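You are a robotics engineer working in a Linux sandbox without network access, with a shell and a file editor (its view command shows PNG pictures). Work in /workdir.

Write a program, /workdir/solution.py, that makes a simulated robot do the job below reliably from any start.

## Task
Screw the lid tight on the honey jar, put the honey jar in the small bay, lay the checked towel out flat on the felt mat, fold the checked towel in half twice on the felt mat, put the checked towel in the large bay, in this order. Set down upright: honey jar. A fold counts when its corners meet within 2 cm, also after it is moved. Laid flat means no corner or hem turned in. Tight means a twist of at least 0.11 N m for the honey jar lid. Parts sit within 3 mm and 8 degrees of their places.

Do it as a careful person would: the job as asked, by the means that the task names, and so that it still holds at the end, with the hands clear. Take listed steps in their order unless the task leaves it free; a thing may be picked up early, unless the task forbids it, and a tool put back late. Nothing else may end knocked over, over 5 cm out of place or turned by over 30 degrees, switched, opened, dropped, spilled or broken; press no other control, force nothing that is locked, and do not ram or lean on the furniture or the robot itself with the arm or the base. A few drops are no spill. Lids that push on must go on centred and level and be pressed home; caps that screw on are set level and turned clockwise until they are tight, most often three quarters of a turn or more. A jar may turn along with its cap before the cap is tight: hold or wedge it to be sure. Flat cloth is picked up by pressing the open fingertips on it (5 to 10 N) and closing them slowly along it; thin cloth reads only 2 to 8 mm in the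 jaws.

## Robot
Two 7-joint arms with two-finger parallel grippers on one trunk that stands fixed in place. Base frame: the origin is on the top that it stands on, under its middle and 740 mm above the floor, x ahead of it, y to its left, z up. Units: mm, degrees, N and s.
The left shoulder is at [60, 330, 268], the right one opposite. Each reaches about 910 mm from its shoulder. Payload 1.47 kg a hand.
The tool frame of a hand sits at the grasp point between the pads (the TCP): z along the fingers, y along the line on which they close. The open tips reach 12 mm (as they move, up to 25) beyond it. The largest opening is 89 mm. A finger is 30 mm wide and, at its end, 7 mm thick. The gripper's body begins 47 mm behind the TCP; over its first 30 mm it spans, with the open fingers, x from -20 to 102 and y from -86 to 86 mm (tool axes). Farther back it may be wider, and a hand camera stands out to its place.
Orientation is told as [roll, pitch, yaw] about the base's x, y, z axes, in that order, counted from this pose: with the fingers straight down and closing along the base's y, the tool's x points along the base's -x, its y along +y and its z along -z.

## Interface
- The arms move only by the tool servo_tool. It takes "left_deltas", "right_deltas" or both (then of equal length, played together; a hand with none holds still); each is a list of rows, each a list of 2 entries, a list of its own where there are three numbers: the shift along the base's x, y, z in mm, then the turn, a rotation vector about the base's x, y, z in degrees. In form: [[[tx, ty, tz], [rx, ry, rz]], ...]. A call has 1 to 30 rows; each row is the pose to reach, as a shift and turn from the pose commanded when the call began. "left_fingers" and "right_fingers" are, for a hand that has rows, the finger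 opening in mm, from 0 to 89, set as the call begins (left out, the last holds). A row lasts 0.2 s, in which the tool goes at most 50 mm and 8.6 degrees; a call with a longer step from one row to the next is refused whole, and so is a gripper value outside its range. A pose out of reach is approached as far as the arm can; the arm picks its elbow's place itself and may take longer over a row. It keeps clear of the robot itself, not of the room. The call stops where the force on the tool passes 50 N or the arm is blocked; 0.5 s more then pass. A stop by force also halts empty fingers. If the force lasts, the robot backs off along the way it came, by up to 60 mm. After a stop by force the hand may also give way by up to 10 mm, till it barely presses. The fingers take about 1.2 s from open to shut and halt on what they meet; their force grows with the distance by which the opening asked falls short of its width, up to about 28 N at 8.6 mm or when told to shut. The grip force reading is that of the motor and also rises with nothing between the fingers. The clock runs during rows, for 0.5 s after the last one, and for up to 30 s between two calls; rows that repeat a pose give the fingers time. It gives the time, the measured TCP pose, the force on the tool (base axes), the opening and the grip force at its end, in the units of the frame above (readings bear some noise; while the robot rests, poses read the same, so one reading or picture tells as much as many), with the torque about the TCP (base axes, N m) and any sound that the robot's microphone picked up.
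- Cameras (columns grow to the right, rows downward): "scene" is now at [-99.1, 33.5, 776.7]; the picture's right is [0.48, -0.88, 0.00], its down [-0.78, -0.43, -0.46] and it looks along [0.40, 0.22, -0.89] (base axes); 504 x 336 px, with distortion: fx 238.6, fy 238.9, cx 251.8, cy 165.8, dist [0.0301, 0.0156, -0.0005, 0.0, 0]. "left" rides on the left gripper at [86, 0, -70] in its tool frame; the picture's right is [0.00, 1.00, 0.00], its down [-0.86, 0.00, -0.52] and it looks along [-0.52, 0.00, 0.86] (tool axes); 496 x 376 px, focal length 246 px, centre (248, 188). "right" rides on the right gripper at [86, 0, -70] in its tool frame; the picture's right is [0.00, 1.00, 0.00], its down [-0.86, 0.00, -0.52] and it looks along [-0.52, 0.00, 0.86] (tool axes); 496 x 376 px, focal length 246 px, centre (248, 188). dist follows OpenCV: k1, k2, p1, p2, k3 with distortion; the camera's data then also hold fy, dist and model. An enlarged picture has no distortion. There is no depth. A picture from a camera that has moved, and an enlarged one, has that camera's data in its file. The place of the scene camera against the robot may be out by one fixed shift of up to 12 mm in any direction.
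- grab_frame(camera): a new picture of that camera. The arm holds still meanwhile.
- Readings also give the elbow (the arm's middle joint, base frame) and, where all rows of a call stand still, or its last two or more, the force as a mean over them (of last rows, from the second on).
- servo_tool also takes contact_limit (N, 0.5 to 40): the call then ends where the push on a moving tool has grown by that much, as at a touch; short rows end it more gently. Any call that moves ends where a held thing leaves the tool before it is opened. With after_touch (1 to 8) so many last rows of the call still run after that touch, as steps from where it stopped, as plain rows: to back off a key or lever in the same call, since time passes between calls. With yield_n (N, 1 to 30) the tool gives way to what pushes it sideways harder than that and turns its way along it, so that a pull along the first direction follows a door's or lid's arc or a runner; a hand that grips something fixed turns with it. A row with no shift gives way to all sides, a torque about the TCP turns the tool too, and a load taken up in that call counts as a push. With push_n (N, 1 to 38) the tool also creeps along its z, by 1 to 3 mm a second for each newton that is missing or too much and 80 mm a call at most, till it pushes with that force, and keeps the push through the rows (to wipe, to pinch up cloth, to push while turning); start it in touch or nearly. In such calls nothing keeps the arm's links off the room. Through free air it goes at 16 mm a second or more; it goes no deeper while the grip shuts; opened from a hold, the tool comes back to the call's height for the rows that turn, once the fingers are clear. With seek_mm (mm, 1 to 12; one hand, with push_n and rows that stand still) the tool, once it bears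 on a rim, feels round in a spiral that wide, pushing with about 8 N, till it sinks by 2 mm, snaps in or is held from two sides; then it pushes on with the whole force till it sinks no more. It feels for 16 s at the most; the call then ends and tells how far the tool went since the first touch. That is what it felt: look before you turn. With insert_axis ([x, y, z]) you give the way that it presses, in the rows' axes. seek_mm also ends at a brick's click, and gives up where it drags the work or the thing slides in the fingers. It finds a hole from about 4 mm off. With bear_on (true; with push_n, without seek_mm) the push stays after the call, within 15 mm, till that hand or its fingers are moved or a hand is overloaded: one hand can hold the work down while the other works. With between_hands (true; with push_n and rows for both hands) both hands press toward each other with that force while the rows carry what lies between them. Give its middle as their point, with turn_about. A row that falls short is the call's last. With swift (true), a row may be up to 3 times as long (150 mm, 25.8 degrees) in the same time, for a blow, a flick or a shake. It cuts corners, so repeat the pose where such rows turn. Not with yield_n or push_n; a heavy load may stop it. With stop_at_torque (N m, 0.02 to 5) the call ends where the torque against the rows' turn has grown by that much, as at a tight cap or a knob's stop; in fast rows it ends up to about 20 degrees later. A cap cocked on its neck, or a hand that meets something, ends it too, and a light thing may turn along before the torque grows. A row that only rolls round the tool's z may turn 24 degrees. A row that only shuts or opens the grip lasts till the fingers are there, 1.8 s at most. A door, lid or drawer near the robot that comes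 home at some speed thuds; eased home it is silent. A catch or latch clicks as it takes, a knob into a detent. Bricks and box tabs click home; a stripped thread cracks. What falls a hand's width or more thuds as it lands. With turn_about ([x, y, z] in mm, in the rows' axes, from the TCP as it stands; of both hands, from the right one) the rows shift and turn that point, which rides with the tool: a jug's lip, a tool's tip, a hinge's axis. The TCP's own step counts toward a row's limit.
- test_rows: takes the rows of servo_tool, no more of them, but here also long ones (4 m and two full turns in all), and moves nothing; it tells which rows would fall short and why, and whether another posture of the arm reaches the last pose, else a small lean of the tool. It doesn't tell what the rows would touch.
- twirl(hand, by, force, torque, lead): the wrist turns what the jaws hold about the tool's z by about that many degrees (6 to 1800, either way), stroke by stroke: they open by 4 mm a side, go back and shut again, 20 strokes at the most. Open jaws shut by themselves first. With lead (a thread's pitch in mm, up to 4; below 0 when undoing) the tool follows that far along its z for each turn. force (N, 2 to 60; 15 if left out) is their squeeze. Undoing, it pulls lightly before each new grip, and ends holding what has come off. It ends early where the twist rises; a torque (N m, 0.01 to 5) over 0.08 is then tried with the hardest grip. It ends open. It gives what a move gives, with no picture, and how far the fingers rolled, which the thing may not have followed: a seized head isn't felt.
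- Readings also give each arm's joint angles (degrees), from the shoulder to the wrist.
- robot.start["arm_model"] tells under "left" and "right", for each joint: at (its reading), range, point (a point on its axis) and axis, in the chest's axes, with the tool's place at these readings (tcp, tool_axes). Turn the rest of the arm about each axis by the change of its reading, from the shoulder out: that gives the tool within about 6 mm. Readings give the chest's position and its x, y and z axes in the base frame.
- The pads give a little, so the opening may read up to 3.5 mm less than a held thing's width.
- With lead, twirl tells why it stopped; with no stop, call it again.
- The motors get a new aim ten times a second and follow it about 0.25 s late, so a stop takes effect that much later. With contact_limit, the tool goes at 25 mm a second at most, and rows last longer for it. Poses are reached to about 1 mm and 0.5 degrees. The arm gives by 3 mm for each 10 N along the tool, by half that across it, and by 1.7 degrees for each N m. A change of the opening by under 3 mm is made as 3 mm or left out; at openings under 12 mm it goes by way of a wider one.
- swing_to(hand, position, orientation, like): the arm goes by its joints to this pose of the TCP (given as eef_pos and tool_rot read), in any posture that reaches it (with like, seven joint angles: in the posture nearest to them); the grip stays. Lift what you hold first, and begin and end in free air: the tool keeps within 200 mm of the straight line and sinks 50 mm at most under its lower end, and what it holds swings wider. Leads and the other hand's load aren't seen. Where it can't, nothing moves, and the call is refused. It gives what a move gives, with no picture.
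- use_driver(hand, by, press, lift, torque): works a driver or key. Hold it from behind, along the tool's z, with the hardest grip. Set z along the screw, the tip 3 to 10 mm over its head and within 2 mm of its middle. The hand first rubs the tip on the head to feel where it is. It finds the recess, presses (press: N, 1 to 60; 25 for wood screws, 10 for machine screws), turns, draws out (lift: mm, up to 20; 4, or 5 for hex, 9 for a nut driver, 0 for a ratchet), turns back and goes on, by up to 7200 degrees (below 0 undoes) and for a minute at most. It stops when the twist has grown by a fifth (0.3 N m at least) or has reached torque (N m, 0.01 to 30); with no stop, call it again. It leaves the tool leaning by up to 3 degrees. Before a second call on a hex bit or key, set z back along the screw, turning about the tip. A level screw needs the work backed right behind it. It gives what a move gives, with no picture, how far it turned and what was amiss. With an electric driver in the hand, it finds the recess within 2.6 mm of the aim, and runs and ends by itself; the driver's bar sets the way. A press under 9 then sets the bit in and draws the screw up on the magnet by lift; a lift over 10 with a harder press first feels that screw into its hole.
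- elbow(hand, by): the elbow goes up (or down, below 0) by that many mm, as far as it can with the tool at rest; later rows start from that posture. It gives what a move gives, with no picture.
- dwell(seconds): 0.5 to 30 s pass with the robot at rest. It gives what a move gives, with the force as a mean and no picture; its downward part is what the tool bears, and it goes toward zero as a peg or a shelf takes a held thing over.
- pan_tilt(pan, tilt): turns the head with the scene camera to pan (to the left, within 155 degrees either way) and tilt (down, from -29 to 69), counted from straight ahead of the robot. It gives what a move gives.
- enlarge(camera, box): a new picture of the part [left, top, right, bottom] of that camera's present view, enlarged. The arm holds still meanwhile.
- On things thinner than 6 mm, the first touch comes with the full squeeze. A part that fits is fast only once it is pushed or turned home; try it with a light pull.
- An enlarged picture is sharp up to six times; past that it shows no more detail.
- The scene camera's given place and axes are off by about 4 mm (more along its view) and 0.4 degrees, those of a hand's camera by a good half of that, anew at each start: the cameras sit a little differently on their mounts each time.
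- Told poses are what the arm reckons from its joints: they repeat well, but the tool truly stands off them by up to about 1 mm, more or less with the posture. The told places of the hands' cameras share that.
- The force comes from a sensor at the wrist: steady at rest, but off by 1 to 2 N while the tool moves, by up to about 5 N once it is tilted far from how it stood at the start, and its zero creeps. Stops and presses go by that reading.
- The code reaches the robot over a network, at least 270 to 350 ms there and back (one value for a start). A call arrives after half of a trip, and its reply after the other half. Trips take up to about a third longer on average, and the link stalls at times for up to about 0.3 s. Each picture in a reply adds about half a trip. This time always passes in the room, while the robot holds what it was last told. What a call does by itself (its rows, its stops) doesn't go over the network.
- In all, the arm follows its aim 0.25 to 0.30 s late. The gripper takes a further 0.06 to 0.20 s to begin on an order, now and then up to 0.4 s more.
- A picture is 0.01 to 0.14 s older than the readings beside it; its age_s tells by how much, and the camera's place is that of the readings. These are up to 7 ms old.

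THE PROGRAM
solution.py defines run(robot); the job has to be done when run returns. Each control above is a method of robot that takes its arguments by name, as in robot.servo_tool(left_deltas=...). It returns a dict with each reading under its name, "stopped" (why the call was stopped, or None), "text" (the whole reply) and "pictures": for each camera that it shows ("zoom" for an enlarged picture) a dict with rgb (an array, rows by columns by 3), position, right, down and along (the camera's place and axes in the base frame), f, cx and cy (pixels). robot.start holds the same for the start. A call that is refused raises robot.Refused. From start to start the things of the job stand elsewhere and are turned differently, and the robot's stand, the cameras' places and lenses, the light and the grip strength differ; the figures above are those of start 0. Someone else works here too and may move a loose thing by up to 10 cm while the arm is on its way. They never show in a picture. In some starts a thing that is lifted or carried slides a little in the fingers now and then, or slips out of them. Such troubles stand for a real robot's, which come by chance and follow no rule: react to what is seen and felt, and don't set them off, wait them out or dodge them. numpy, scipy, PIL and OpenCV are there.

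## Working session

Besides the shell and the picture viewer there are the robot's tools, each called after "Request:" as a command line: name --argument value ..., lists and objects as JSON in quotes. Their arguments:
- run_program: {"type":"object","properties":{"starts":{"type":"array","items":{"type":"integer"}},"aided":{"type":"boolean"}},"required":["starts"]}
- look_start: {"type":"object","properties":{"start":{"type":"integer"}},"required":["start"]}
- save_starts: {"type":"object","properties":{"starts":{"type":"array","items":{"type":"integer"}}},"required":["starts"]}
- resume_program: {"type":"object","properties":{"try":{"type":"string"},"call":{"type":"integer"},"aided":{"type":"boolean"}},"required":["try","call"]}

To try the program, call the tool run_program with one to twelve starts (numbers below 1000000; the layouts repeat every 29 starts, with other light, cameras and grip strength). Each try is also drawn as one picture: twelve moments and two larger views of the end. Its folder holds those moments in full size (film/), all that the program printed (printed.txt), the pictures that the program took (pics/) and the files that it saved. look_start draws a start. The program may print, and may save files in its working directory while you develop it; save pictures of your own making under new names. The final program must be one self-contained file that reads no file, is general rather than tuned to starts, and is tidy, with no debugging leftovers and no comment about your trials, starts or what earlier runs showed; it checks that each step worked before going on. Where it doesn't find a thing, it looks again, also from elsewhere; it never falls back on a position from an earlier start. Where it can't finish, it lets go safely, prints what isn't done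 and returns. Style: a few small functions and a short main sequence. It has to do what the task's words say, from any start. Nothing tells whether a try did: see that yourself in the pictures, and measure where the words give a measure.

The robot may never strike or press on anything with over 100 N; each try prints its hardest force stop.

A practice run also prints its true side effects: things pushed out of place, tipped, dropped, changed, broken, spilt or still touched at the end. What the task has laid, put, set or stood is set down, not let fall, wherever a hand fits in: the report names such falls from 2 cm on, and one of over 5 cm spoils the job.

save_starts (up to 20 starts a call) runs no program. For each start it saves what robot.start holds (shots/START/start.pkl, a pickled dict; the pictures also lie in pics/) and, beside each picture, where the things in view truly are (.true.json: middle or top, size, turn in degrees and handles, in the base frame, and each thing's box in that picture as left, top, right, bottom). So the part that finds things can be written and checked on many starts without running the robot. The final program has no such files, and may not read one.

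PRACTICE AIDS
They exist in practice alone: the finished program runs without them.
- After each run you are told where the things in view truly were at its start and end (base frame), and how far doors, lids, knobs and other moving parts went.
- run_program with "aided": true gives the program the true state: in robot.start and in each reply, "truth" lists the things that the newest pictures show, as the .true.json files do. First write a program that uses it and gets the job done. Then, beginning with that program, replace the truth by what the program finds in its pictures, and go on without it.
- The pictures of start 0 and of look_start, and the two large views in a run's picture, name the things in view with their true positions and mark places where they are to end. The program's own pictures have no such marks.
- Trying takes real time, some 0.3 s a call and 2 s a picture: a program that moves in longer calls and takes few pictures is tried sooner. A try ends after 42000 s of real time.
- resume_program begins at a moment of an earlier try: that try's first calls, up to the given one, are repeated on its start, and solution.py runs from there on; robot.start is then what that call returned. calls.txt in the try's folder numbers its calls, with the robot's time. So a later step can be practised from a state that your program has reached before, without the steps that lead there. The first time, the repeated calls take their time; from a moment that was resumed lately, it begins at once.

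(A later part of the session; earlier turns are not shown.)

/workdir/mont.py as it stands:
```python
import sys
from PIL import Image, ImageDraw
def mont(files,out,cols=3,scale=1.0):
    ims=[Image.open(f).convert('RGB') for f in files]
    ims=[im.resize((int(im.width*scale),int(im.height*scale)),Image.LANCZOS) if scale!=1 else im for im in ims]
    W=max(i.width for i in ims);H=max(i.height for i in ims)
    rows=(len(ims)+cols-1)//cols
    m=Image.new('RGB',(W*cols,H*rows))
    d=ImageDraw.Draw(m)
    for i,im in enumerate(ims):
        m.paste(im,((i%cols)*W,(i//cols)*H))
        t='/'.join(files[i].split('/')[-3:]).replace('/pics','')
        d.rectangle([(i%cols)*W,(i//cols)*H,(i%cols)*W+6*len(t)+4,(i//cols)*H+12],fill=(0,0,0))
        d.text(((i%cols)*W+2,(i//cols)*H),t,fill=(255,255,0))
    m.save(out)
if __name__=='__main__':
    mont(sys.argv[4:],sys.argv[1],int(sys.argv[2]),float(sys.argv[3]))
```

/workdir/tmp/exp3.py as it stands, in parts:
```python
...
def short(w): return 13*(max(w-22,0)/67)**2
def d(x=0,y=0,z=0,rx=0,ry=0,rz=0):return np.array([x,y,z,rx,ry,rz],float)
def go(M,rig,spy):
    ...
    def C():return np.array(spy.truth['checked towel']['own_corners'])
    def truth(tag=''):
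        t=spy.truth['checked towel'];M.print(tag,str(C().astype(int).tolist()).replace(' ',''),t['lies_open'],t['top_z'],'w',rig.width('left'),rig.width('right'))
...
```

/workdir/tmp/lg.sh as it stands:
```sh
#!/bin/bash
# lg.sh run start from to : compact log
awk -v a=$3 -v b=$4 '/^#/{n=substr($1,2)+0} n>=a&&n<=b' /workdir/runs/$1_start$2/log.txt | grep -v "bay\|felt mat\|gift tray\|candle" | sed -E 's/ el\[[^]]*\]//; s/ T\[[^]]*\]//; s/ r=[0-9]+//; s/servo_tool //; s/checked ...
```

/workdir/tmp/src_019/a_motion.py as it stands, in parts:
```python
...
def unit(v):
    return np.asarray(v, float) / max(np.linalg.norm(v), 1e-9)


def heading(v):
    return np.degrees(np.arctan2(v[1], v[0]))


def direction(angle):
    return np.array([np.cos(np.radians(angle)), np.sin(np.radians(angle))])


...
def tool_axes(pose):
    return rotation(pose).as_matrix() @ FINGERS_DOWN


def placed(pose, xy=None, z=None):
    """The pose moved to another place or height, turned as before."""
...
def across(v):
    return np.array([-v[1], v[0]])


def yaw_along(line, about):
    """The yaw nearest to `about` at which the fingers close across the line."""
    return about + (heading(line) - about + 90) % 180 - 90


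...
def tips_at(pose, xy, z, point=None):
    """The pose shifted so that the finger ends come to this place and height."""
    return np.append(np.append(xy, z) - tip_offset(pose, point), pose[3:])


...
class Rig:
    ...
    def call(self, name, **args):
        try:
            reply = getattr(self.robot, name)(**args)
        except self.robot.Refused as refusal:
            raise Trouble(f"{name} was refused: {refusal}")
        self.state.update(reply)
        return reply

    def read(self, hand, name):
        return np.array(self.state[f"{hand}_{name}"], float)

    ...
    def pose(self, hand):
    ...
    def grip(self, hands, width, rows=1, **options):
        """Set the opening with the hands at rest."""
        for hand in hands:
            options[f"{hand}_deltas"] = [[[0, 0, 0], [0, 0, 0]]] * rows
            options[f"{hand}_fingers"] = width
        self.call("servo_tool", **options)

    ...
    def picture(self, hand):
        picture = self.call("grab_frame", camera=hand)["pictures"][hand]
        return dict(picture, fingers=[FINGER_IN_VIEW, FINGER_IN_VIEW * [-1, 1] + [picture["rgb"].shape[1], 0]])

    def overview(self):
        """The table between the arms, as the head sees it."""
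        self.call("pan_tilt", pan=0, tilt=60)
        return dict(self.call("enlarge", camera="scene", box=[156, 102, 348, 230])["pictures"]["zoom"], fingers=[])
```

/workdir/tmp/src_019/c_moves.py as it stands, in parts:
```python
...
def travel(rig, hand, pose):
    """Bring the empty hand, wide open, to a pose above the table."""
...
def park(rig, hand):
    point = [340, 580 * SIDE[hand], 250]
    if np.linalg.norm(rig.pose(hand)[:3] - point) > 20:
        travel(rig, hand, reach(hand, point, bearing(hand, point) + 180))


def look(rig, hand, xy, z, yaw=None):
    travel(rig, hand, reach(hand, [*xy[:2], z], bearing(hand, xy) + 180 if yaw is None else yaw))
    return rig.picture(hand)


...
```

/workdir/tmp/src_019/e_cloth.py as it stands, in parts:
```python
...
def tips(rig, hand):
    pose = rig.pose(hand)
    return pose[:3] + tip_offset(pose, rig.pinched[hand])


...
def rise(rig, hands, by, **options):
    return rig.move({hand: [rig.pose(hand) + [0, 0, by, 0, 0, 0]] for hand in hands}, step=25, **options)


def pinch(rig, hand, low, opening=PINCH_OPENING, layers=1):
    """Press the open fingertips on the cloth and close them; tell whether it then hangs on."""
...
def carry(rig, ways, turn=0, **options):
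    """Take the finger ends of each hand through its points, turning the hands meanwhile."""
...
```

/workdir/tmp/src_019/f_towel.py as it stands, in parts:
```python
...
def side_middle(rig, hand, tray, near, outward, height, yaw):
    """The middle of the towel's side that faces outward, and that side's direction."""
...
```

View /workdir/tmp/m.png

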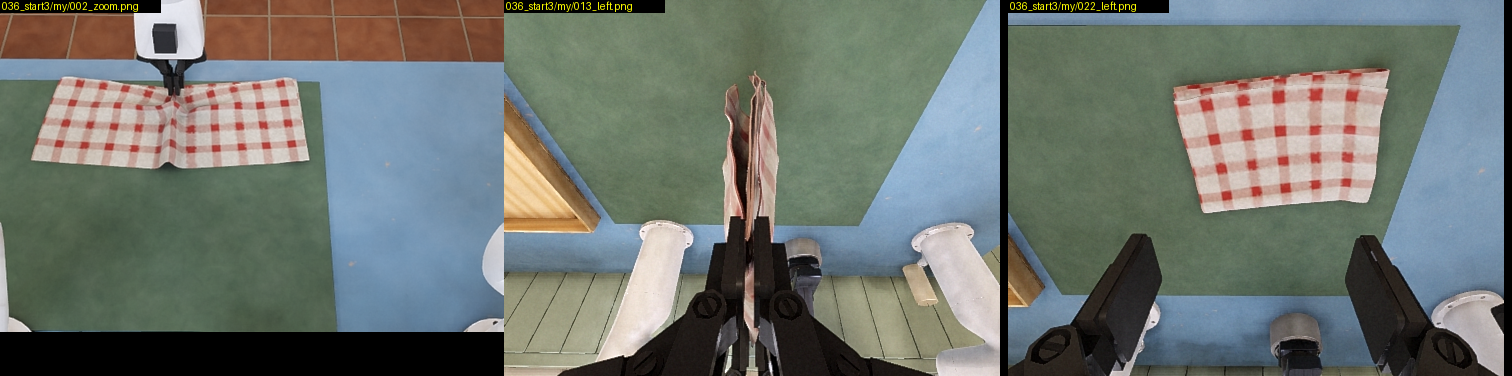

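```bash
cd /workdir; tail -2 runs/036_start3/calls.txt; cat >> tmp/exp3.py <<'EOF'
    def scoop_pose(inner,outward,yaw,w,tilt,z):
        p=np.array([0,0,0,*(tilt*M.across(outward)),yaw]);A=M.tool_axes(p)
        s=-np.sign(A[:2,1]@outward)
        p[:3]=np.array([*inner,z])-A@[0,s*w/2,M.FINGER_REACH-short(w)];return p
    def spread_():
        c=C();return int(max(np.linalg.norm(a-b) for a in c for b in c))
    def to_bay(outward):
        h='left';x,y,_=M.tips(rig,h);L=226
        M.carry(rig,{h:[[x,y+25,90],[x,y+120,200],[x,y+170,L+45]]},step=25);truth('hang');rig.overview()
        bay=lambda a:tray.at(M.LARGE_BAY+a,0)
        M.carry(rig,{h:[[*tray.at(M.LARGE_BAY+60,-140),L+60],[*bay(-105),L+50]]},90,step=30,rest=3);truth('over');rig.picture(h)
        M.carry(rig,{h:[[*bay(-105),L-10],[*bay(-45),L-55],[*bay(40),90],[*bay(90),35],[*bay(100),M.TRAY_FLOOR+12]]},step=20);truth('laid')
        rig.grip([h],36,rows=3);M.rise(rig,[h],45,may_stop=True);M.rise(rig,[h],35,may_stop=True)
        M.look(rig,h,bay(50),260,180);truth('end');M.print('spread',spread_())
    if job['kind']=='stow':
        h='left';w=job['w'];thick=job['thick'];force=job.get('f',6);outward=-Y
        edge,along,_=M.side_middle(rig,h,tray,np.array([400.,-40]),outward,160,180);outward=M.across(along)*np.sign(M.across(along)@outward)
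        yaw=M.yaw_along(along,180);M.print(edge,outward,yaw)
        inner=edge+(4-w)*outward;tilt=lambda w:min(np.degrees(np.arcsin(thick/(w+4))),12)
        low=scoop_pose(inner,outward,yaw,w,tilt(w),M.MAT_TOP+thick+1.5)
        rig.go(h,M.placed(low,z=low[2]+30),fingers=w);rig.go(h,low,step=15);rig.grip([h],w,rows=3,push_n=force);M.print(rig.pose(h)-low)
        rig.call('enlarge',camera='left',box=[144,130,352,290])
        z=M.MAT_TOP+thick+1.5+rig.pose(h)[2]-low[2]
        for v in np.linspace(w,20,job.get('n',4))[1:]:
            rig.go(h,scoop_pose(inner,outward,yaw,v,tilt(v),z),fingers=float(v),step=4,push_n=force,may_stop=True);truth()
        rig.call('enlarge',camera='left',box=[144,130,352,290])
        rig.grip([h],0,rows=2,push_n=force);truth('closed');rig.pinched[h]=np.array([0,0,M.FINGER_REACH]);M.rise(rig,[h],14,may_stop=True)
        rig.call('enlarge',camera='left',box=[144,130,352,290])
        to_bay(outward)
EOF
echo '[{"kind":"stow","w":50,"thick":7}]' > tmp/queue.json
```

```text
198 395.6 s servo_tool
199 396.0 s grab_frame
```

Request:
resume_program --try "036_start3" --call 199 --aided true

```text
start 3: the program ran to its end; ended at 444 s after 26 calls; force stops 0; side effects: none; picture: runs/037_start3/film.png
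truly, at the start (base frame, mm): honey jar middle [442.0, -174.0, 31.0], turned -157.0 degrees; honey jar lid middle [188.0, -174.0, 6.0], turned -61.0 degrees; small bay top [477.0, 585.0, 6.0], turned 90.0 degrees; checked towel middle [339.0, 221.0, 26.0], its own corners [[237.0, 115.0, 5.0], [281.0, 251.0, 4.0], [437.0, 284.0, 4.0], [399.0, 149.0, 22.0]], 25% lying open; felt mat top [315.0, 160.0, 3.0], turned 90.0 degrees; large bay top [280.0, 585.0, 6.0], turned 90.0 degrees; gift tray middle [325.0, 585.0, 20.0], turned -90.0 degrees
truly, at the end (base frame, mm): honey jar middle [479.0, 583.0, 37.0], turned -129.0 degrees; honey jar lid middle [479.0, 583.0, 64.0], turned 54.0 degrees; small bay top [477.0, 585.0, 6.0], turned 90.0 degrees; checked towel middle [263.0, 567.0, 20.0], its own corners [[194.0, 670.0, 7.0], [184.0, 657.0, 10.0], [285.0, 441.0, 54.0], [175.0, 541.0, 12.0]], 28% lying open; felt mat top [315.0, 160.0, 3.0], turned 90.0 degrees; large bay top [280.0, 585.0, 6.0], turned 90.0 degrees; gift tray middle [325.0, 585.0, 20.0], turned -90.0 degrees
15:10:51
{'kind': 'stow', 'w': 50, 'thick': 7}
side [array([489.2, -49.2]), array([322.9, -78.9])]
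[406.2 -64.7] [ 0.2 -1. ] 190.10858834424528
[ 0.4 -2.4 -1.4 -0.2 -0.1  0.2]
 [[455,169,10],[468,158,5],[469,168,7],[464,167,12]] 0.26 23.0 w 38.8 36.0
 [[455,169,10],[468,158,5],[469,168,7],[463,168,12]] 0.26 29.0 w 29.4 36.0
 [[455,171,10],[468,160,5],[469,170,6],[463,170,11]] 0.25 31.0 w 20.5 36.0
closed [[456,173,10],[468,162,5],[469,172,7],[464,172,11]] 0.25 30.0 w 12.1 36.0
hang [[472,181,83],[451,168,59],[375,154,4],[387,162,4]] 0.09 292.0 w 12.1 36.0
over [[145,649,86],[142,641,65],[266,450,1],[163,538,7]] 0.14 297.0 w 12.1 36.0
laid [[194,670,8],[185,657,10],[285,440,52],[175,541,12]] 0.27 55.0 w 12.1 36.0
end [[194,670,7],[184,657,10],[285,441,54],[175,541,12]] 0.28 58.0 w 88.7 36.0
spread 250
15:15:25
```

```bash
cd /workdir; python3 mont.py tmp/m.png 4 0.8 runs/037_start3/my/*.png
```

```text
(no output)
```

View /workdir/tmp/m.png

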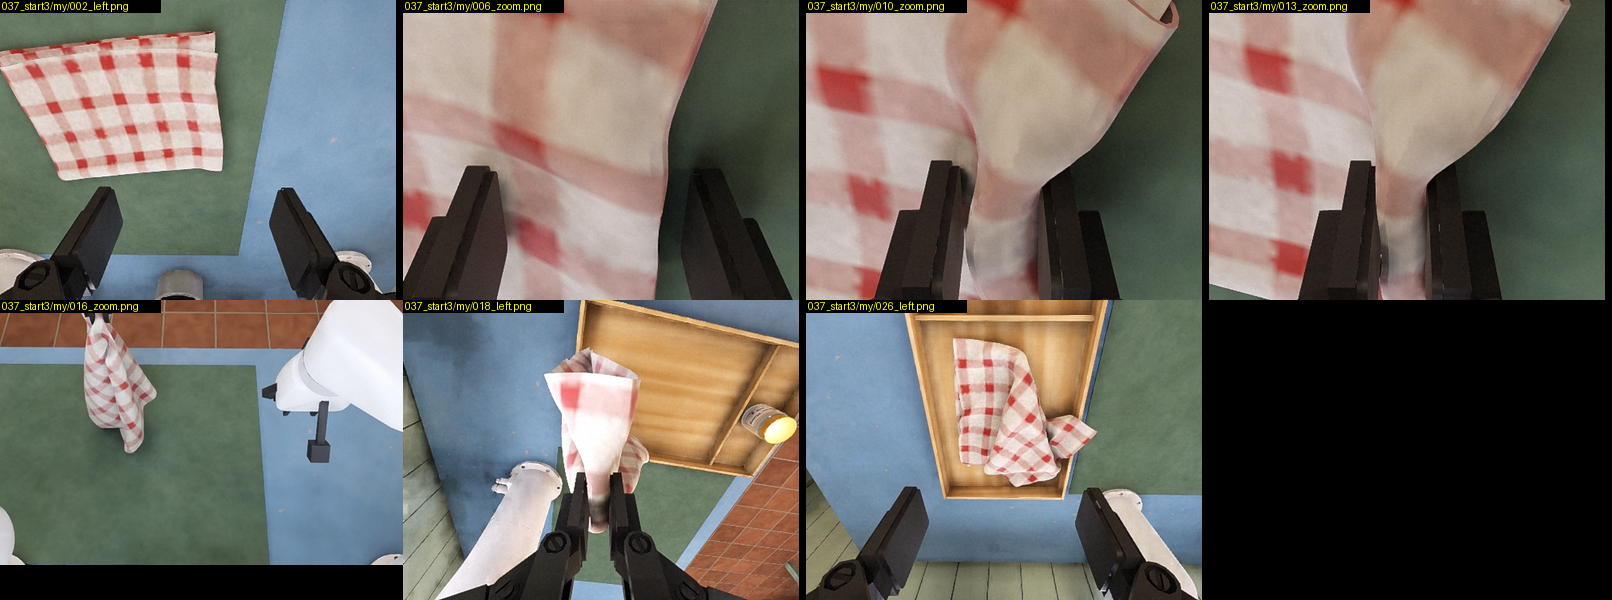

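```bash
cd /workdir; python3 - <<'EOF'
s=open('tmp/exp3.py').read()
s=s.replace("""yaw=M.yaw_along(along,180);M.print(edge,outward,yaw)
""","""edge=edge+job.get('side',0)*along*np.sign(along[0])
        if job.get('rot'):outward=M.direction(M.heading(outward)+job['rot']);along=M.across(outward)
        yaw=M.yaw_along(along,180);M.print(edge,outward,yaw)
""")
s=s.replace("""truth('hang');rig.overview()
        bay=""","""truth('hang');rig.overview()
        if spread_()>70:return
        bay=""")
s=s.replace("h='left';x,y,_=M.tips(rig,h);L=226","h='left';x,y,_=M.tips(rig,h);L=job.get('L',226)")
s=s.replace("},90,step=30,rest=3)","},90-job.get('rot',0),step=30,rest=3)")
open('tmp/exp3.py','w').write(s)
EOF
echo '[{"kind":"stow","w":80,"thick":7,"n":5,"L":190},{"kind":"stow","w":50,"thick":7,"side":-80,"rot":-45,"L":260}]' > tmp/queue.json
```

```text
(no output)
```

Request:
resume_program --try "036_start3" --call 199 --aided true

```text
start 3: the program ran to its end; ended at 444 s after 27 calls; force stops 0; side effects: none; picture: runs/038_start3/film.png
truly, at the start (base frame, mm): honey jar middle [442.0, -174.0, 31.0], turned -157.0 degrees; honey jar lid middle [188.0, -174.0, 6.0], turned -61.0 degrees; small bay top [477.0, 585.0, 6.0], turned 90.0 degrees; checked towel middle [339.0, 221.0, 26.0], its own corners [[237.0, 115.0, 5.0], [281.0, 251.0, 4.0], [437.0, 284.0, 4.0], [399.0, 149.0, 22.0]], 25% lying open; felt mat top [315.0, 160.0, 3.0], turned 90.0 degrees; large bay top [280.0, 585.0, 6.0], turned 90.0 degrees; gift tray middle [325.0, 585.0, 20.0], turned -90.0 degrees
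truly, at the end (base frame, mm): honey jar middle [479.0, 583.0, 37.0], turned -129.0 degrees; honey jar lid middle [479.0, 583.0, 64.0], turned 54.0 degrees; small bay top [477.0, 585.0, 6.0], turned 90.0 degrees; checked towel middle [319.0, 584.0, 13.0], its own corners [[210.0, 650.0, 13.0], [201.0, 628.0, 13.0], [212.0, 666.0, 7.0], [211.0, 655.0, 13.0]], 24% lying open; felt mat top [315.0, 160.0, 3.0], turned 90.0 degrees; large bay top [280.0, 585.0, 6.0], turned 90.0 degrees; gift tray middle [325.0, 585.0, 20.0], turned -90.0 degrees
15:52:06
{'kind': 'stow', 'w': 80, 'thick': 7, 'n': 5, 'L': 190}
side [array([489.1, -49. ]), array([322.7, -78.9])]
[406.1 -64.8] [ 0.2 -1. ] 190.1826061292212
[ 0.5 -1.2 -1.8 -0.3  0.1  0. ]
 [[455,169,10],[468,158,5],[469,168,7],[463,167,12]] 0.26 26.0 w 66.0 36.0
 [[455,169,10],[468,158,5],[469,168,7],[463,168,12]] 0.25 36.0 w 51.1 36.0
 [[456,176,10],[468,165,5],[469,175,7],[464,175,12]] 0.25 37.0 w 36.3 36.0
 [[454,183,10],[468,173,6],[468,183,7],[462,182,13]] 0.24 37.0 w 20.1 36.0
closed [[451,180,11],[468,173,6],[467,180,8],[459,179,13]] 0.23 41.0 w 7.8 36.0
hang [[465,222,76],[437,167,31],[458,210,64],[463,220,74]] 0.07 270.0 w 7.1 36.0
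over [[131,654,79],[168,632,35],[147,652,67],[137,646,76]] 0.07 275.0 w 6.8 36.0
laid [[210,650,13],[201,628,13],[212,666,7],[212,654,14]] 0.23 53.0 w 6.8 36.0
end [[210,650,13],[201,628,13],[212,666,7],[211,655,13]] 0.24 51.0 w 88.7 36.0
spread 40
16:00:24
```

Request:
resume_program --try "036_start3" --call 199 --aided true

```text
start 3: the program ran to its end; ended at 418 s after 14 calls; force stops 0; side effects: none; picture: runs/039_start3/film.png
truly, at the start (base frame, mm): honey jar middle [442.0, -174.0, 31.0], turned -157.0 degrees; honey jar lid middle [188.0, -174.0, 6.0], turned -61.0 degrees; small bay top [477.0, 585.0, 6.0], turned 90.0 degrees; checked towel middle [339.0, 221.0, 26.0], its own corners [[237.0, 115.0, 5.0], [281.0, 251.0, 4.0], [437.0, 284.0, 4.0], [399.0, 149.0, 22.0]], 25% lying open; felt mat top [315.0, 160.0, 3.0], turned 90.0 degrees; large bay top [280.0, 585.0, 6.0], turned 90.0 degrees; gift tray middle [325.0, 585.0, 20.0], turned -90.0 degrees
truly, at the end (base frame, mm): honey jar middle [479.0, 583.0, 37.0], turned -129.0 degrees; honey jar lid middle [479.0, 583.0, 64.0], turned 54.0 degrees; small bay top [477.0, 585.0, 6.0], turned 90.0 degrees; checked towel middle [398.0, 50.0, 7.0], its own corners [[456.0, 169.0, 10.0], [468.0, 158.0, 5.0], [469.0, 168.0, 7.0], [464.0, 167.0, 12.0]], 26% lying open; felt mat top [315.0, 160.0, 3.0], turned 90.0 degrees
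16:01:29
{'kind': 'stow', 'w': 50, 'thick': 7, 'side': -80, 'rot': -45, 'L': 260}
side [array([489.3, -50.4]), array([322.6, -77.7])]
[327.1 -77.8] [-0.6 -0.8] 144.32979690846753
[ 8.3  2.4 36.3 -1.4  1.3  3.6]
 [[456,169,10],[468,158,5],[469,168,7],[464,167,12]] 0.26 22.0 w 40.0 35.6
 [[456,169,10],[468,158,5],[469,168,7],[464,167,12]] 0.26 22.0 w 30.1 35.3
 [[456,169,10],[468,158,5],[469,168,7],[464,167,12]] 0.26 22.0 w 20.1 35.6
closed [[456,169,10],[468,158,5],[469,168,7],[464,167,12]] 0.26 22.0 w 0.0 35.6
TROUBLE the towel slipped from the left hand ['go', 'to_bay', 'carry', 'check_pinches']
16:02:37
```

```bash
cd /workdir; python3 mont.py tmp/m.png 4 0.75 $(ls runs/038_start3/my/*.png | tail -n +3) $(ls runs/039_start3/my/*.png| tail -n +2)
```

```text
(no output)
```

View /workdir/tmp/m.png

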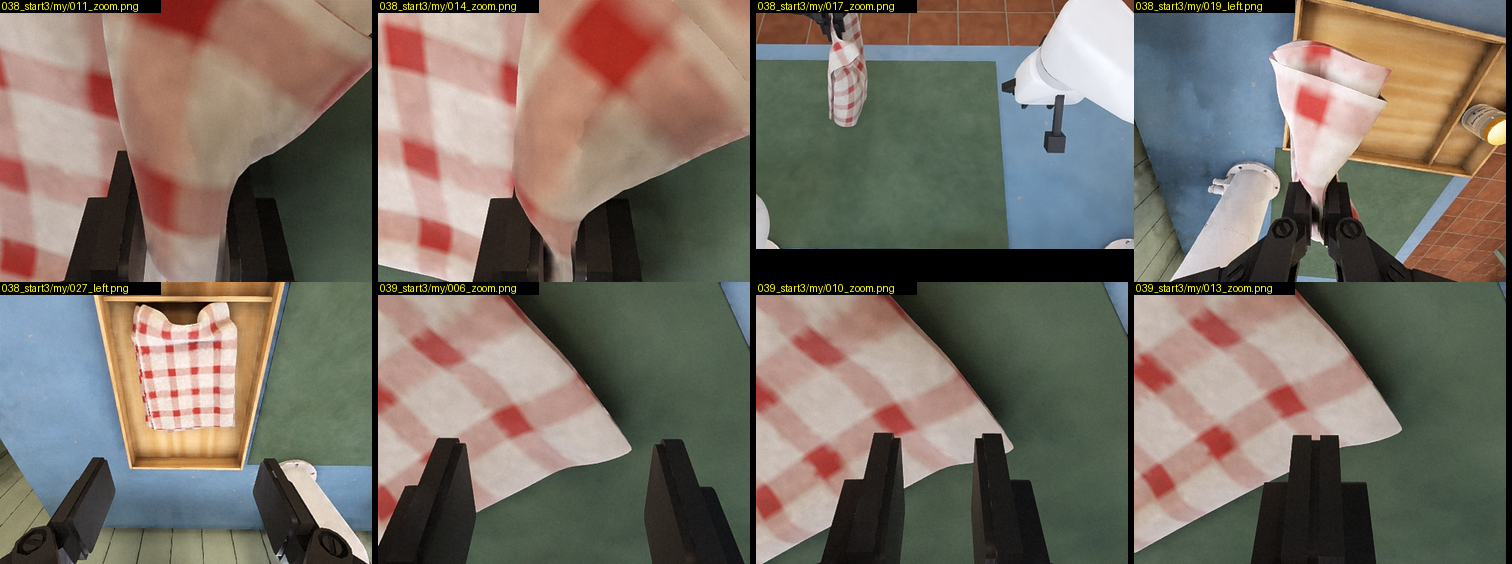

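```bash
cd /workdir; tmp/lg.sh 039 3 3 5 | cut -c1-330; cat >> tmp/exp3.py <<'EOF'
    def lay_in_bay(normal,grip,depth):
        # grip: place of the held point relative to the packet's middle (along the crease normal, to its left)
        h='left';x,y,_=M.tips(rig,h);u=M.unit(grip);L=np.linalg.norm(grip)+np.abs(u)@[113,81]-depth
        back=-M.direction(M.heading(normal)+M.heading(u))
        M.carry(rig,{h:[[*([x,y]+25*back),90],[*([x,y]+back*0.5*L),0.85*L],[*([x,y]+back*0.7*L),L+60]]},step=25);truth('hang');rig.overview()
        if spread_()>70:return
        at=lambda s:tray.at(*(np.array([M.LARGE_BAY,0])+grip-(depth+s)*u))
        M.carry(rig,{h:[[*tray.at(M.LARGE_BAY+40,-140),L+70],[*at(L+5),L+60]]},-M.heading(normal),step=30,rest=3);truth('over');rig.picture(h)
        M.carry(rig,{h:[[*at(L+5),L+15],[*at(0.65*L),0.72*L],[*at(0.15*L),0.25*L],[*at(0),M.TRAY_FLOOR+12]]},step=20);truth('laid')
        rig.grip([h],36,rows=3);M.rise(rig,[h],45,may_stop=True);M.rise(rig,[h],35,may_stop=True)
        M.look(rig,h,tray.at(0,0),260,180);truth('end');M.print('spread',spread_())
    corner=np.array([323.,-78]);A_=np.array([489.,-49]);ex=M.unit(A_-corner);ey=M.across(ex)
    if job['kind']=='D':
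        h='left';w=job['w'];thick=job['thick'];force=6;M.park(rig,'right')
        outward=-M.unit(162*ex+226*ey);yaw=M.yaw_along(M.across(outward),160)
        inner=corner+(2-w)*outward;tilt=lambda w:min(np.degrees(np.arcsin(thick/(w+4))),12)
        low=scoop_pose(inner,outward,yaw,w,tilt(w),M.MAT_TOP+thick+1.5)
        rig.go(h,M.placed(low,z=low[2]+30),fingers=w);rig.go(h,low,step=15);rig.grip([h],w,rows=3,push_n=force);M.print(rig.pose(h)-low)
        z=M.MAT_TOP+thick+1.5+rig.pose(h)[2]-low[2]
        for v in np.linspace(w,20,3)[1:]:
            rig.go(h,scoop_pose(inner,outward,yaw,v,tilt(v),z),fingers=float(v),step=4,push_n=force,may_stop=True)
        rig.grip([h],0,rows=2,push_n=force);truth('closed');rig.pinched[h]=np.array([0,0,M.FINGER_REACH]);M.rise(rig,[h],14,may_stop=True)
        rig.call('enlarge',camera='left',box=[144,130,352,290])
        lay_in_bay(-ey,np.array([113.,-81]),w-5)
    if job['kind']=='E':
        diag=M.unit(ex+ey);lean=job['lean'];w=job['w']
        rig.go('left',rig.pose('left')+d(90,60,20))
        p=np.array([0,0,0,*(-lean*M.across(diag)),M.yaw_along(diag,job.get('yaw',390))]);p[5]=job.get('yaw',p[5])
        low=M.tips_at(p,corner+job['in']*diag,M.MAT_TOP+3)
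        M.travel(rig,'right',low+d(-30,-30,110))
        M.pinch(rig,'right',low,w);truth('corner pinched')
        rig.go('right',rig.pose('right')+d(*(job['fwd']*diag),job['up']),step=20);truth('corner up');rig.picture('left');rig.overview()
EOF
echo '[{"kind":"D","w":56,"thick":6},{"kind":"E","lean":25,"w":56,"in":20,"up":70,"fwd":25,"yaw":235}]' > tmp/queue.json
```

```text
#3 t=401.7 run<<module> left=50  l [345.9 -58.7 69.7] [ -6 0 148] F[4.2 3.6 1.4] w=49.9/0.0 j7=44  ! left hand out of reach,approached as far as the arm can: row 5 (row 5: the arm would meet the other arm; short by 12.0 mm and 4.0 degrees) 
#4 t=402.7 run<<module>   l [346.3 -59.4 69.1] [ -6 0 148] F[4.1 3.6 1.7] w=49.9/0.1 j7=44  ! left hand out of reach,approached as far as the arm can: row 1 (row 1: the arm would meet the other arm; short by 13.0 mm and 1.0 degrees) 
#5 t=404.7 run<<module> push_n=6 left=50  l [346.1 -60.5 66.6] [ -6 0 148] F[3.5 3.6 4.5] w=49.9/0.1 j7=48 >>> [ 8.3 2.4 36.3 -1.4 1.3 3.6] 
```

Request:
resume_program --try "036_start3" --call 199 --aided true

```text
start 3: the program ran to its end; ended at 444 s after 23 calls; force stops 0; side effects: none; picture: runs/040_start3/film.png
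truly, at the start (base frame, mm): honey jar middle [442.0, -174.0, 31.0], turned -157.0 degrees; honey jar lid middle [188.0, -174.0, 6.0], turned -61.0 degrees; small bay top [477.0, 585.0, 6.0], turned 90.0 degrees; checked towel middle [339.0, 221.0, 26.0], its own corners [[237.0, 115.0, 5.0], [281.0, 251.0, 4.0], [437.0, 284.0, 4.0], [399.0, 149.0, 22.0]], 25% lying open; felt mat top [315.0, 160.0, 3.0], turned 90.0 degrees; large bay top [280.0, 585.0, 6.0], turned 90.0 degrees; gift tray middle [325.0, 585.0, 20.0], turned -90.0 degrees
truly, at the end (base frame, mm): honey jar middle [479.0, 583.0, 37.0], turned -129.0 degrees; honey jar lid middle [479.0, 583.0, 64.0], turned 54.0 degrees; small bay top [477.0, 585.0, 6.0], turned 90.0 degrees; checked towel middle [289.0, 605.0, 16.0], its own corners [[179.0, 657.0, 7.0], [285.0, 681.0, 19.0], [236.0, 697.0, 7.0], [190.0, 669.0, 10.0]], 26% lying open; felt mat top [315.0, 160.0, 3.0], turned 90.0 degrees; large bay top [280.0, 585.0, 6.0], turned 90.0 degrees; gift tray middle [325.0, 585.0, 20.0], turned -90.0 degrees
17:50:44
{'kind': 'D', 'w': 56, 'thick': 6}
[-0.1 -1.4 -2.  -0.6  0.3 -0.1]
closed [[454,167,12],[468,158,6],[469,168,7],[462,164,16]] 0.25 25.0 w 4.0 88.7
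hang [[443,66,64],[477,39,60],[451,49,47],[444,73,58]] 0.09 307.0 w 4.0 88.7
over [[203,683,63],[230,719,54],[222,690,44],[193,689,57]] 0.09 305.0 w 3.7 88.7
laid [[179,657,7],[285,681,19],[236,697,7],[190,669,9]] 0.23 47.0 w 3.7 88.7
end [[179,657,7],[285,681,19],[236,697,7],[190,669,10]] 0.26 42.0 w 88.7 88.7
spread 109
17:57:19
```

Request:
resume_program --try "036_start3" --call 199 --aided true

```text
start 3: the program ran to its end; ended at 419 s after 12 calls; force stops 0; side effects: gift towel is still touched; picture: runs/041_start3/film.png
truly, at the start (base frame, mm): honey jar middle [442.0, -174.0, 31.0], turned -157.0 degrees; honey jar lid middle [188.0, -174.0, 6.0], turned -61.0 degrees; small bay top [477.0, 585.0, 6.0], turned 90.0 degrees; checked towel middle [339.0, 221.0, 26.0], its own corners [[237.0, 115.0, 5.0], [281.0, 251.0, 4.0], [437.0, 284.0, 4.0], [399.0, 149.0, 22.0]], 25% lying open; felt mat top [315.0, 160.0, 3.0], turned 90.0 degrees; large bay top [280.0, 585.0, 6.0], turned 90.0 degrees; gift tray middle [325.0, 585.0, 20.0], turned -90.0 degrees
truly, at the end (base frame, mm): honey jar middle [479.0, 583.0, 37.0], turned -129.0 degrees; honey jar lid middle [479.0, 583.0, 64.0], turned 54.0 degrees; small bay top [477.0, 585.0, 6.0], turned 90.0 degrees; checked towel middle [396.0, 51.0, 27.0], its own corners [[452.0, 161.0, 10.0], [469.0, 152.0, 6.0], [468.0, 160.0, 7.0], [460.0, 159.0, 12.0]], 21% lying open; felt mat top [315.0, 160.0, 3.0], turned 90.0 degrees
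17:58:17
{'kind': 'E', 'lean': 25, 'w': 56, 'in': 20, 'up': 70, 'fwd': 25, 'yaw': 235}
corner pinched [[453,165,10],[468,157,6],[467,165,7],[461,164,12]] 0.25 39.0 w 88.7 3.7
corner up [[452,161,10],[469,152,6],[468,160,7],[460,159,12]] 0.22 106.0 w 88.7 3.7
18:01:13
```

```bash
cd /workdir; python3 mont.py tmp/m.png 3 0.9 runs/040_start3/my/*.png runs/041_start3/my/*.png
```

```text
(no output)
```

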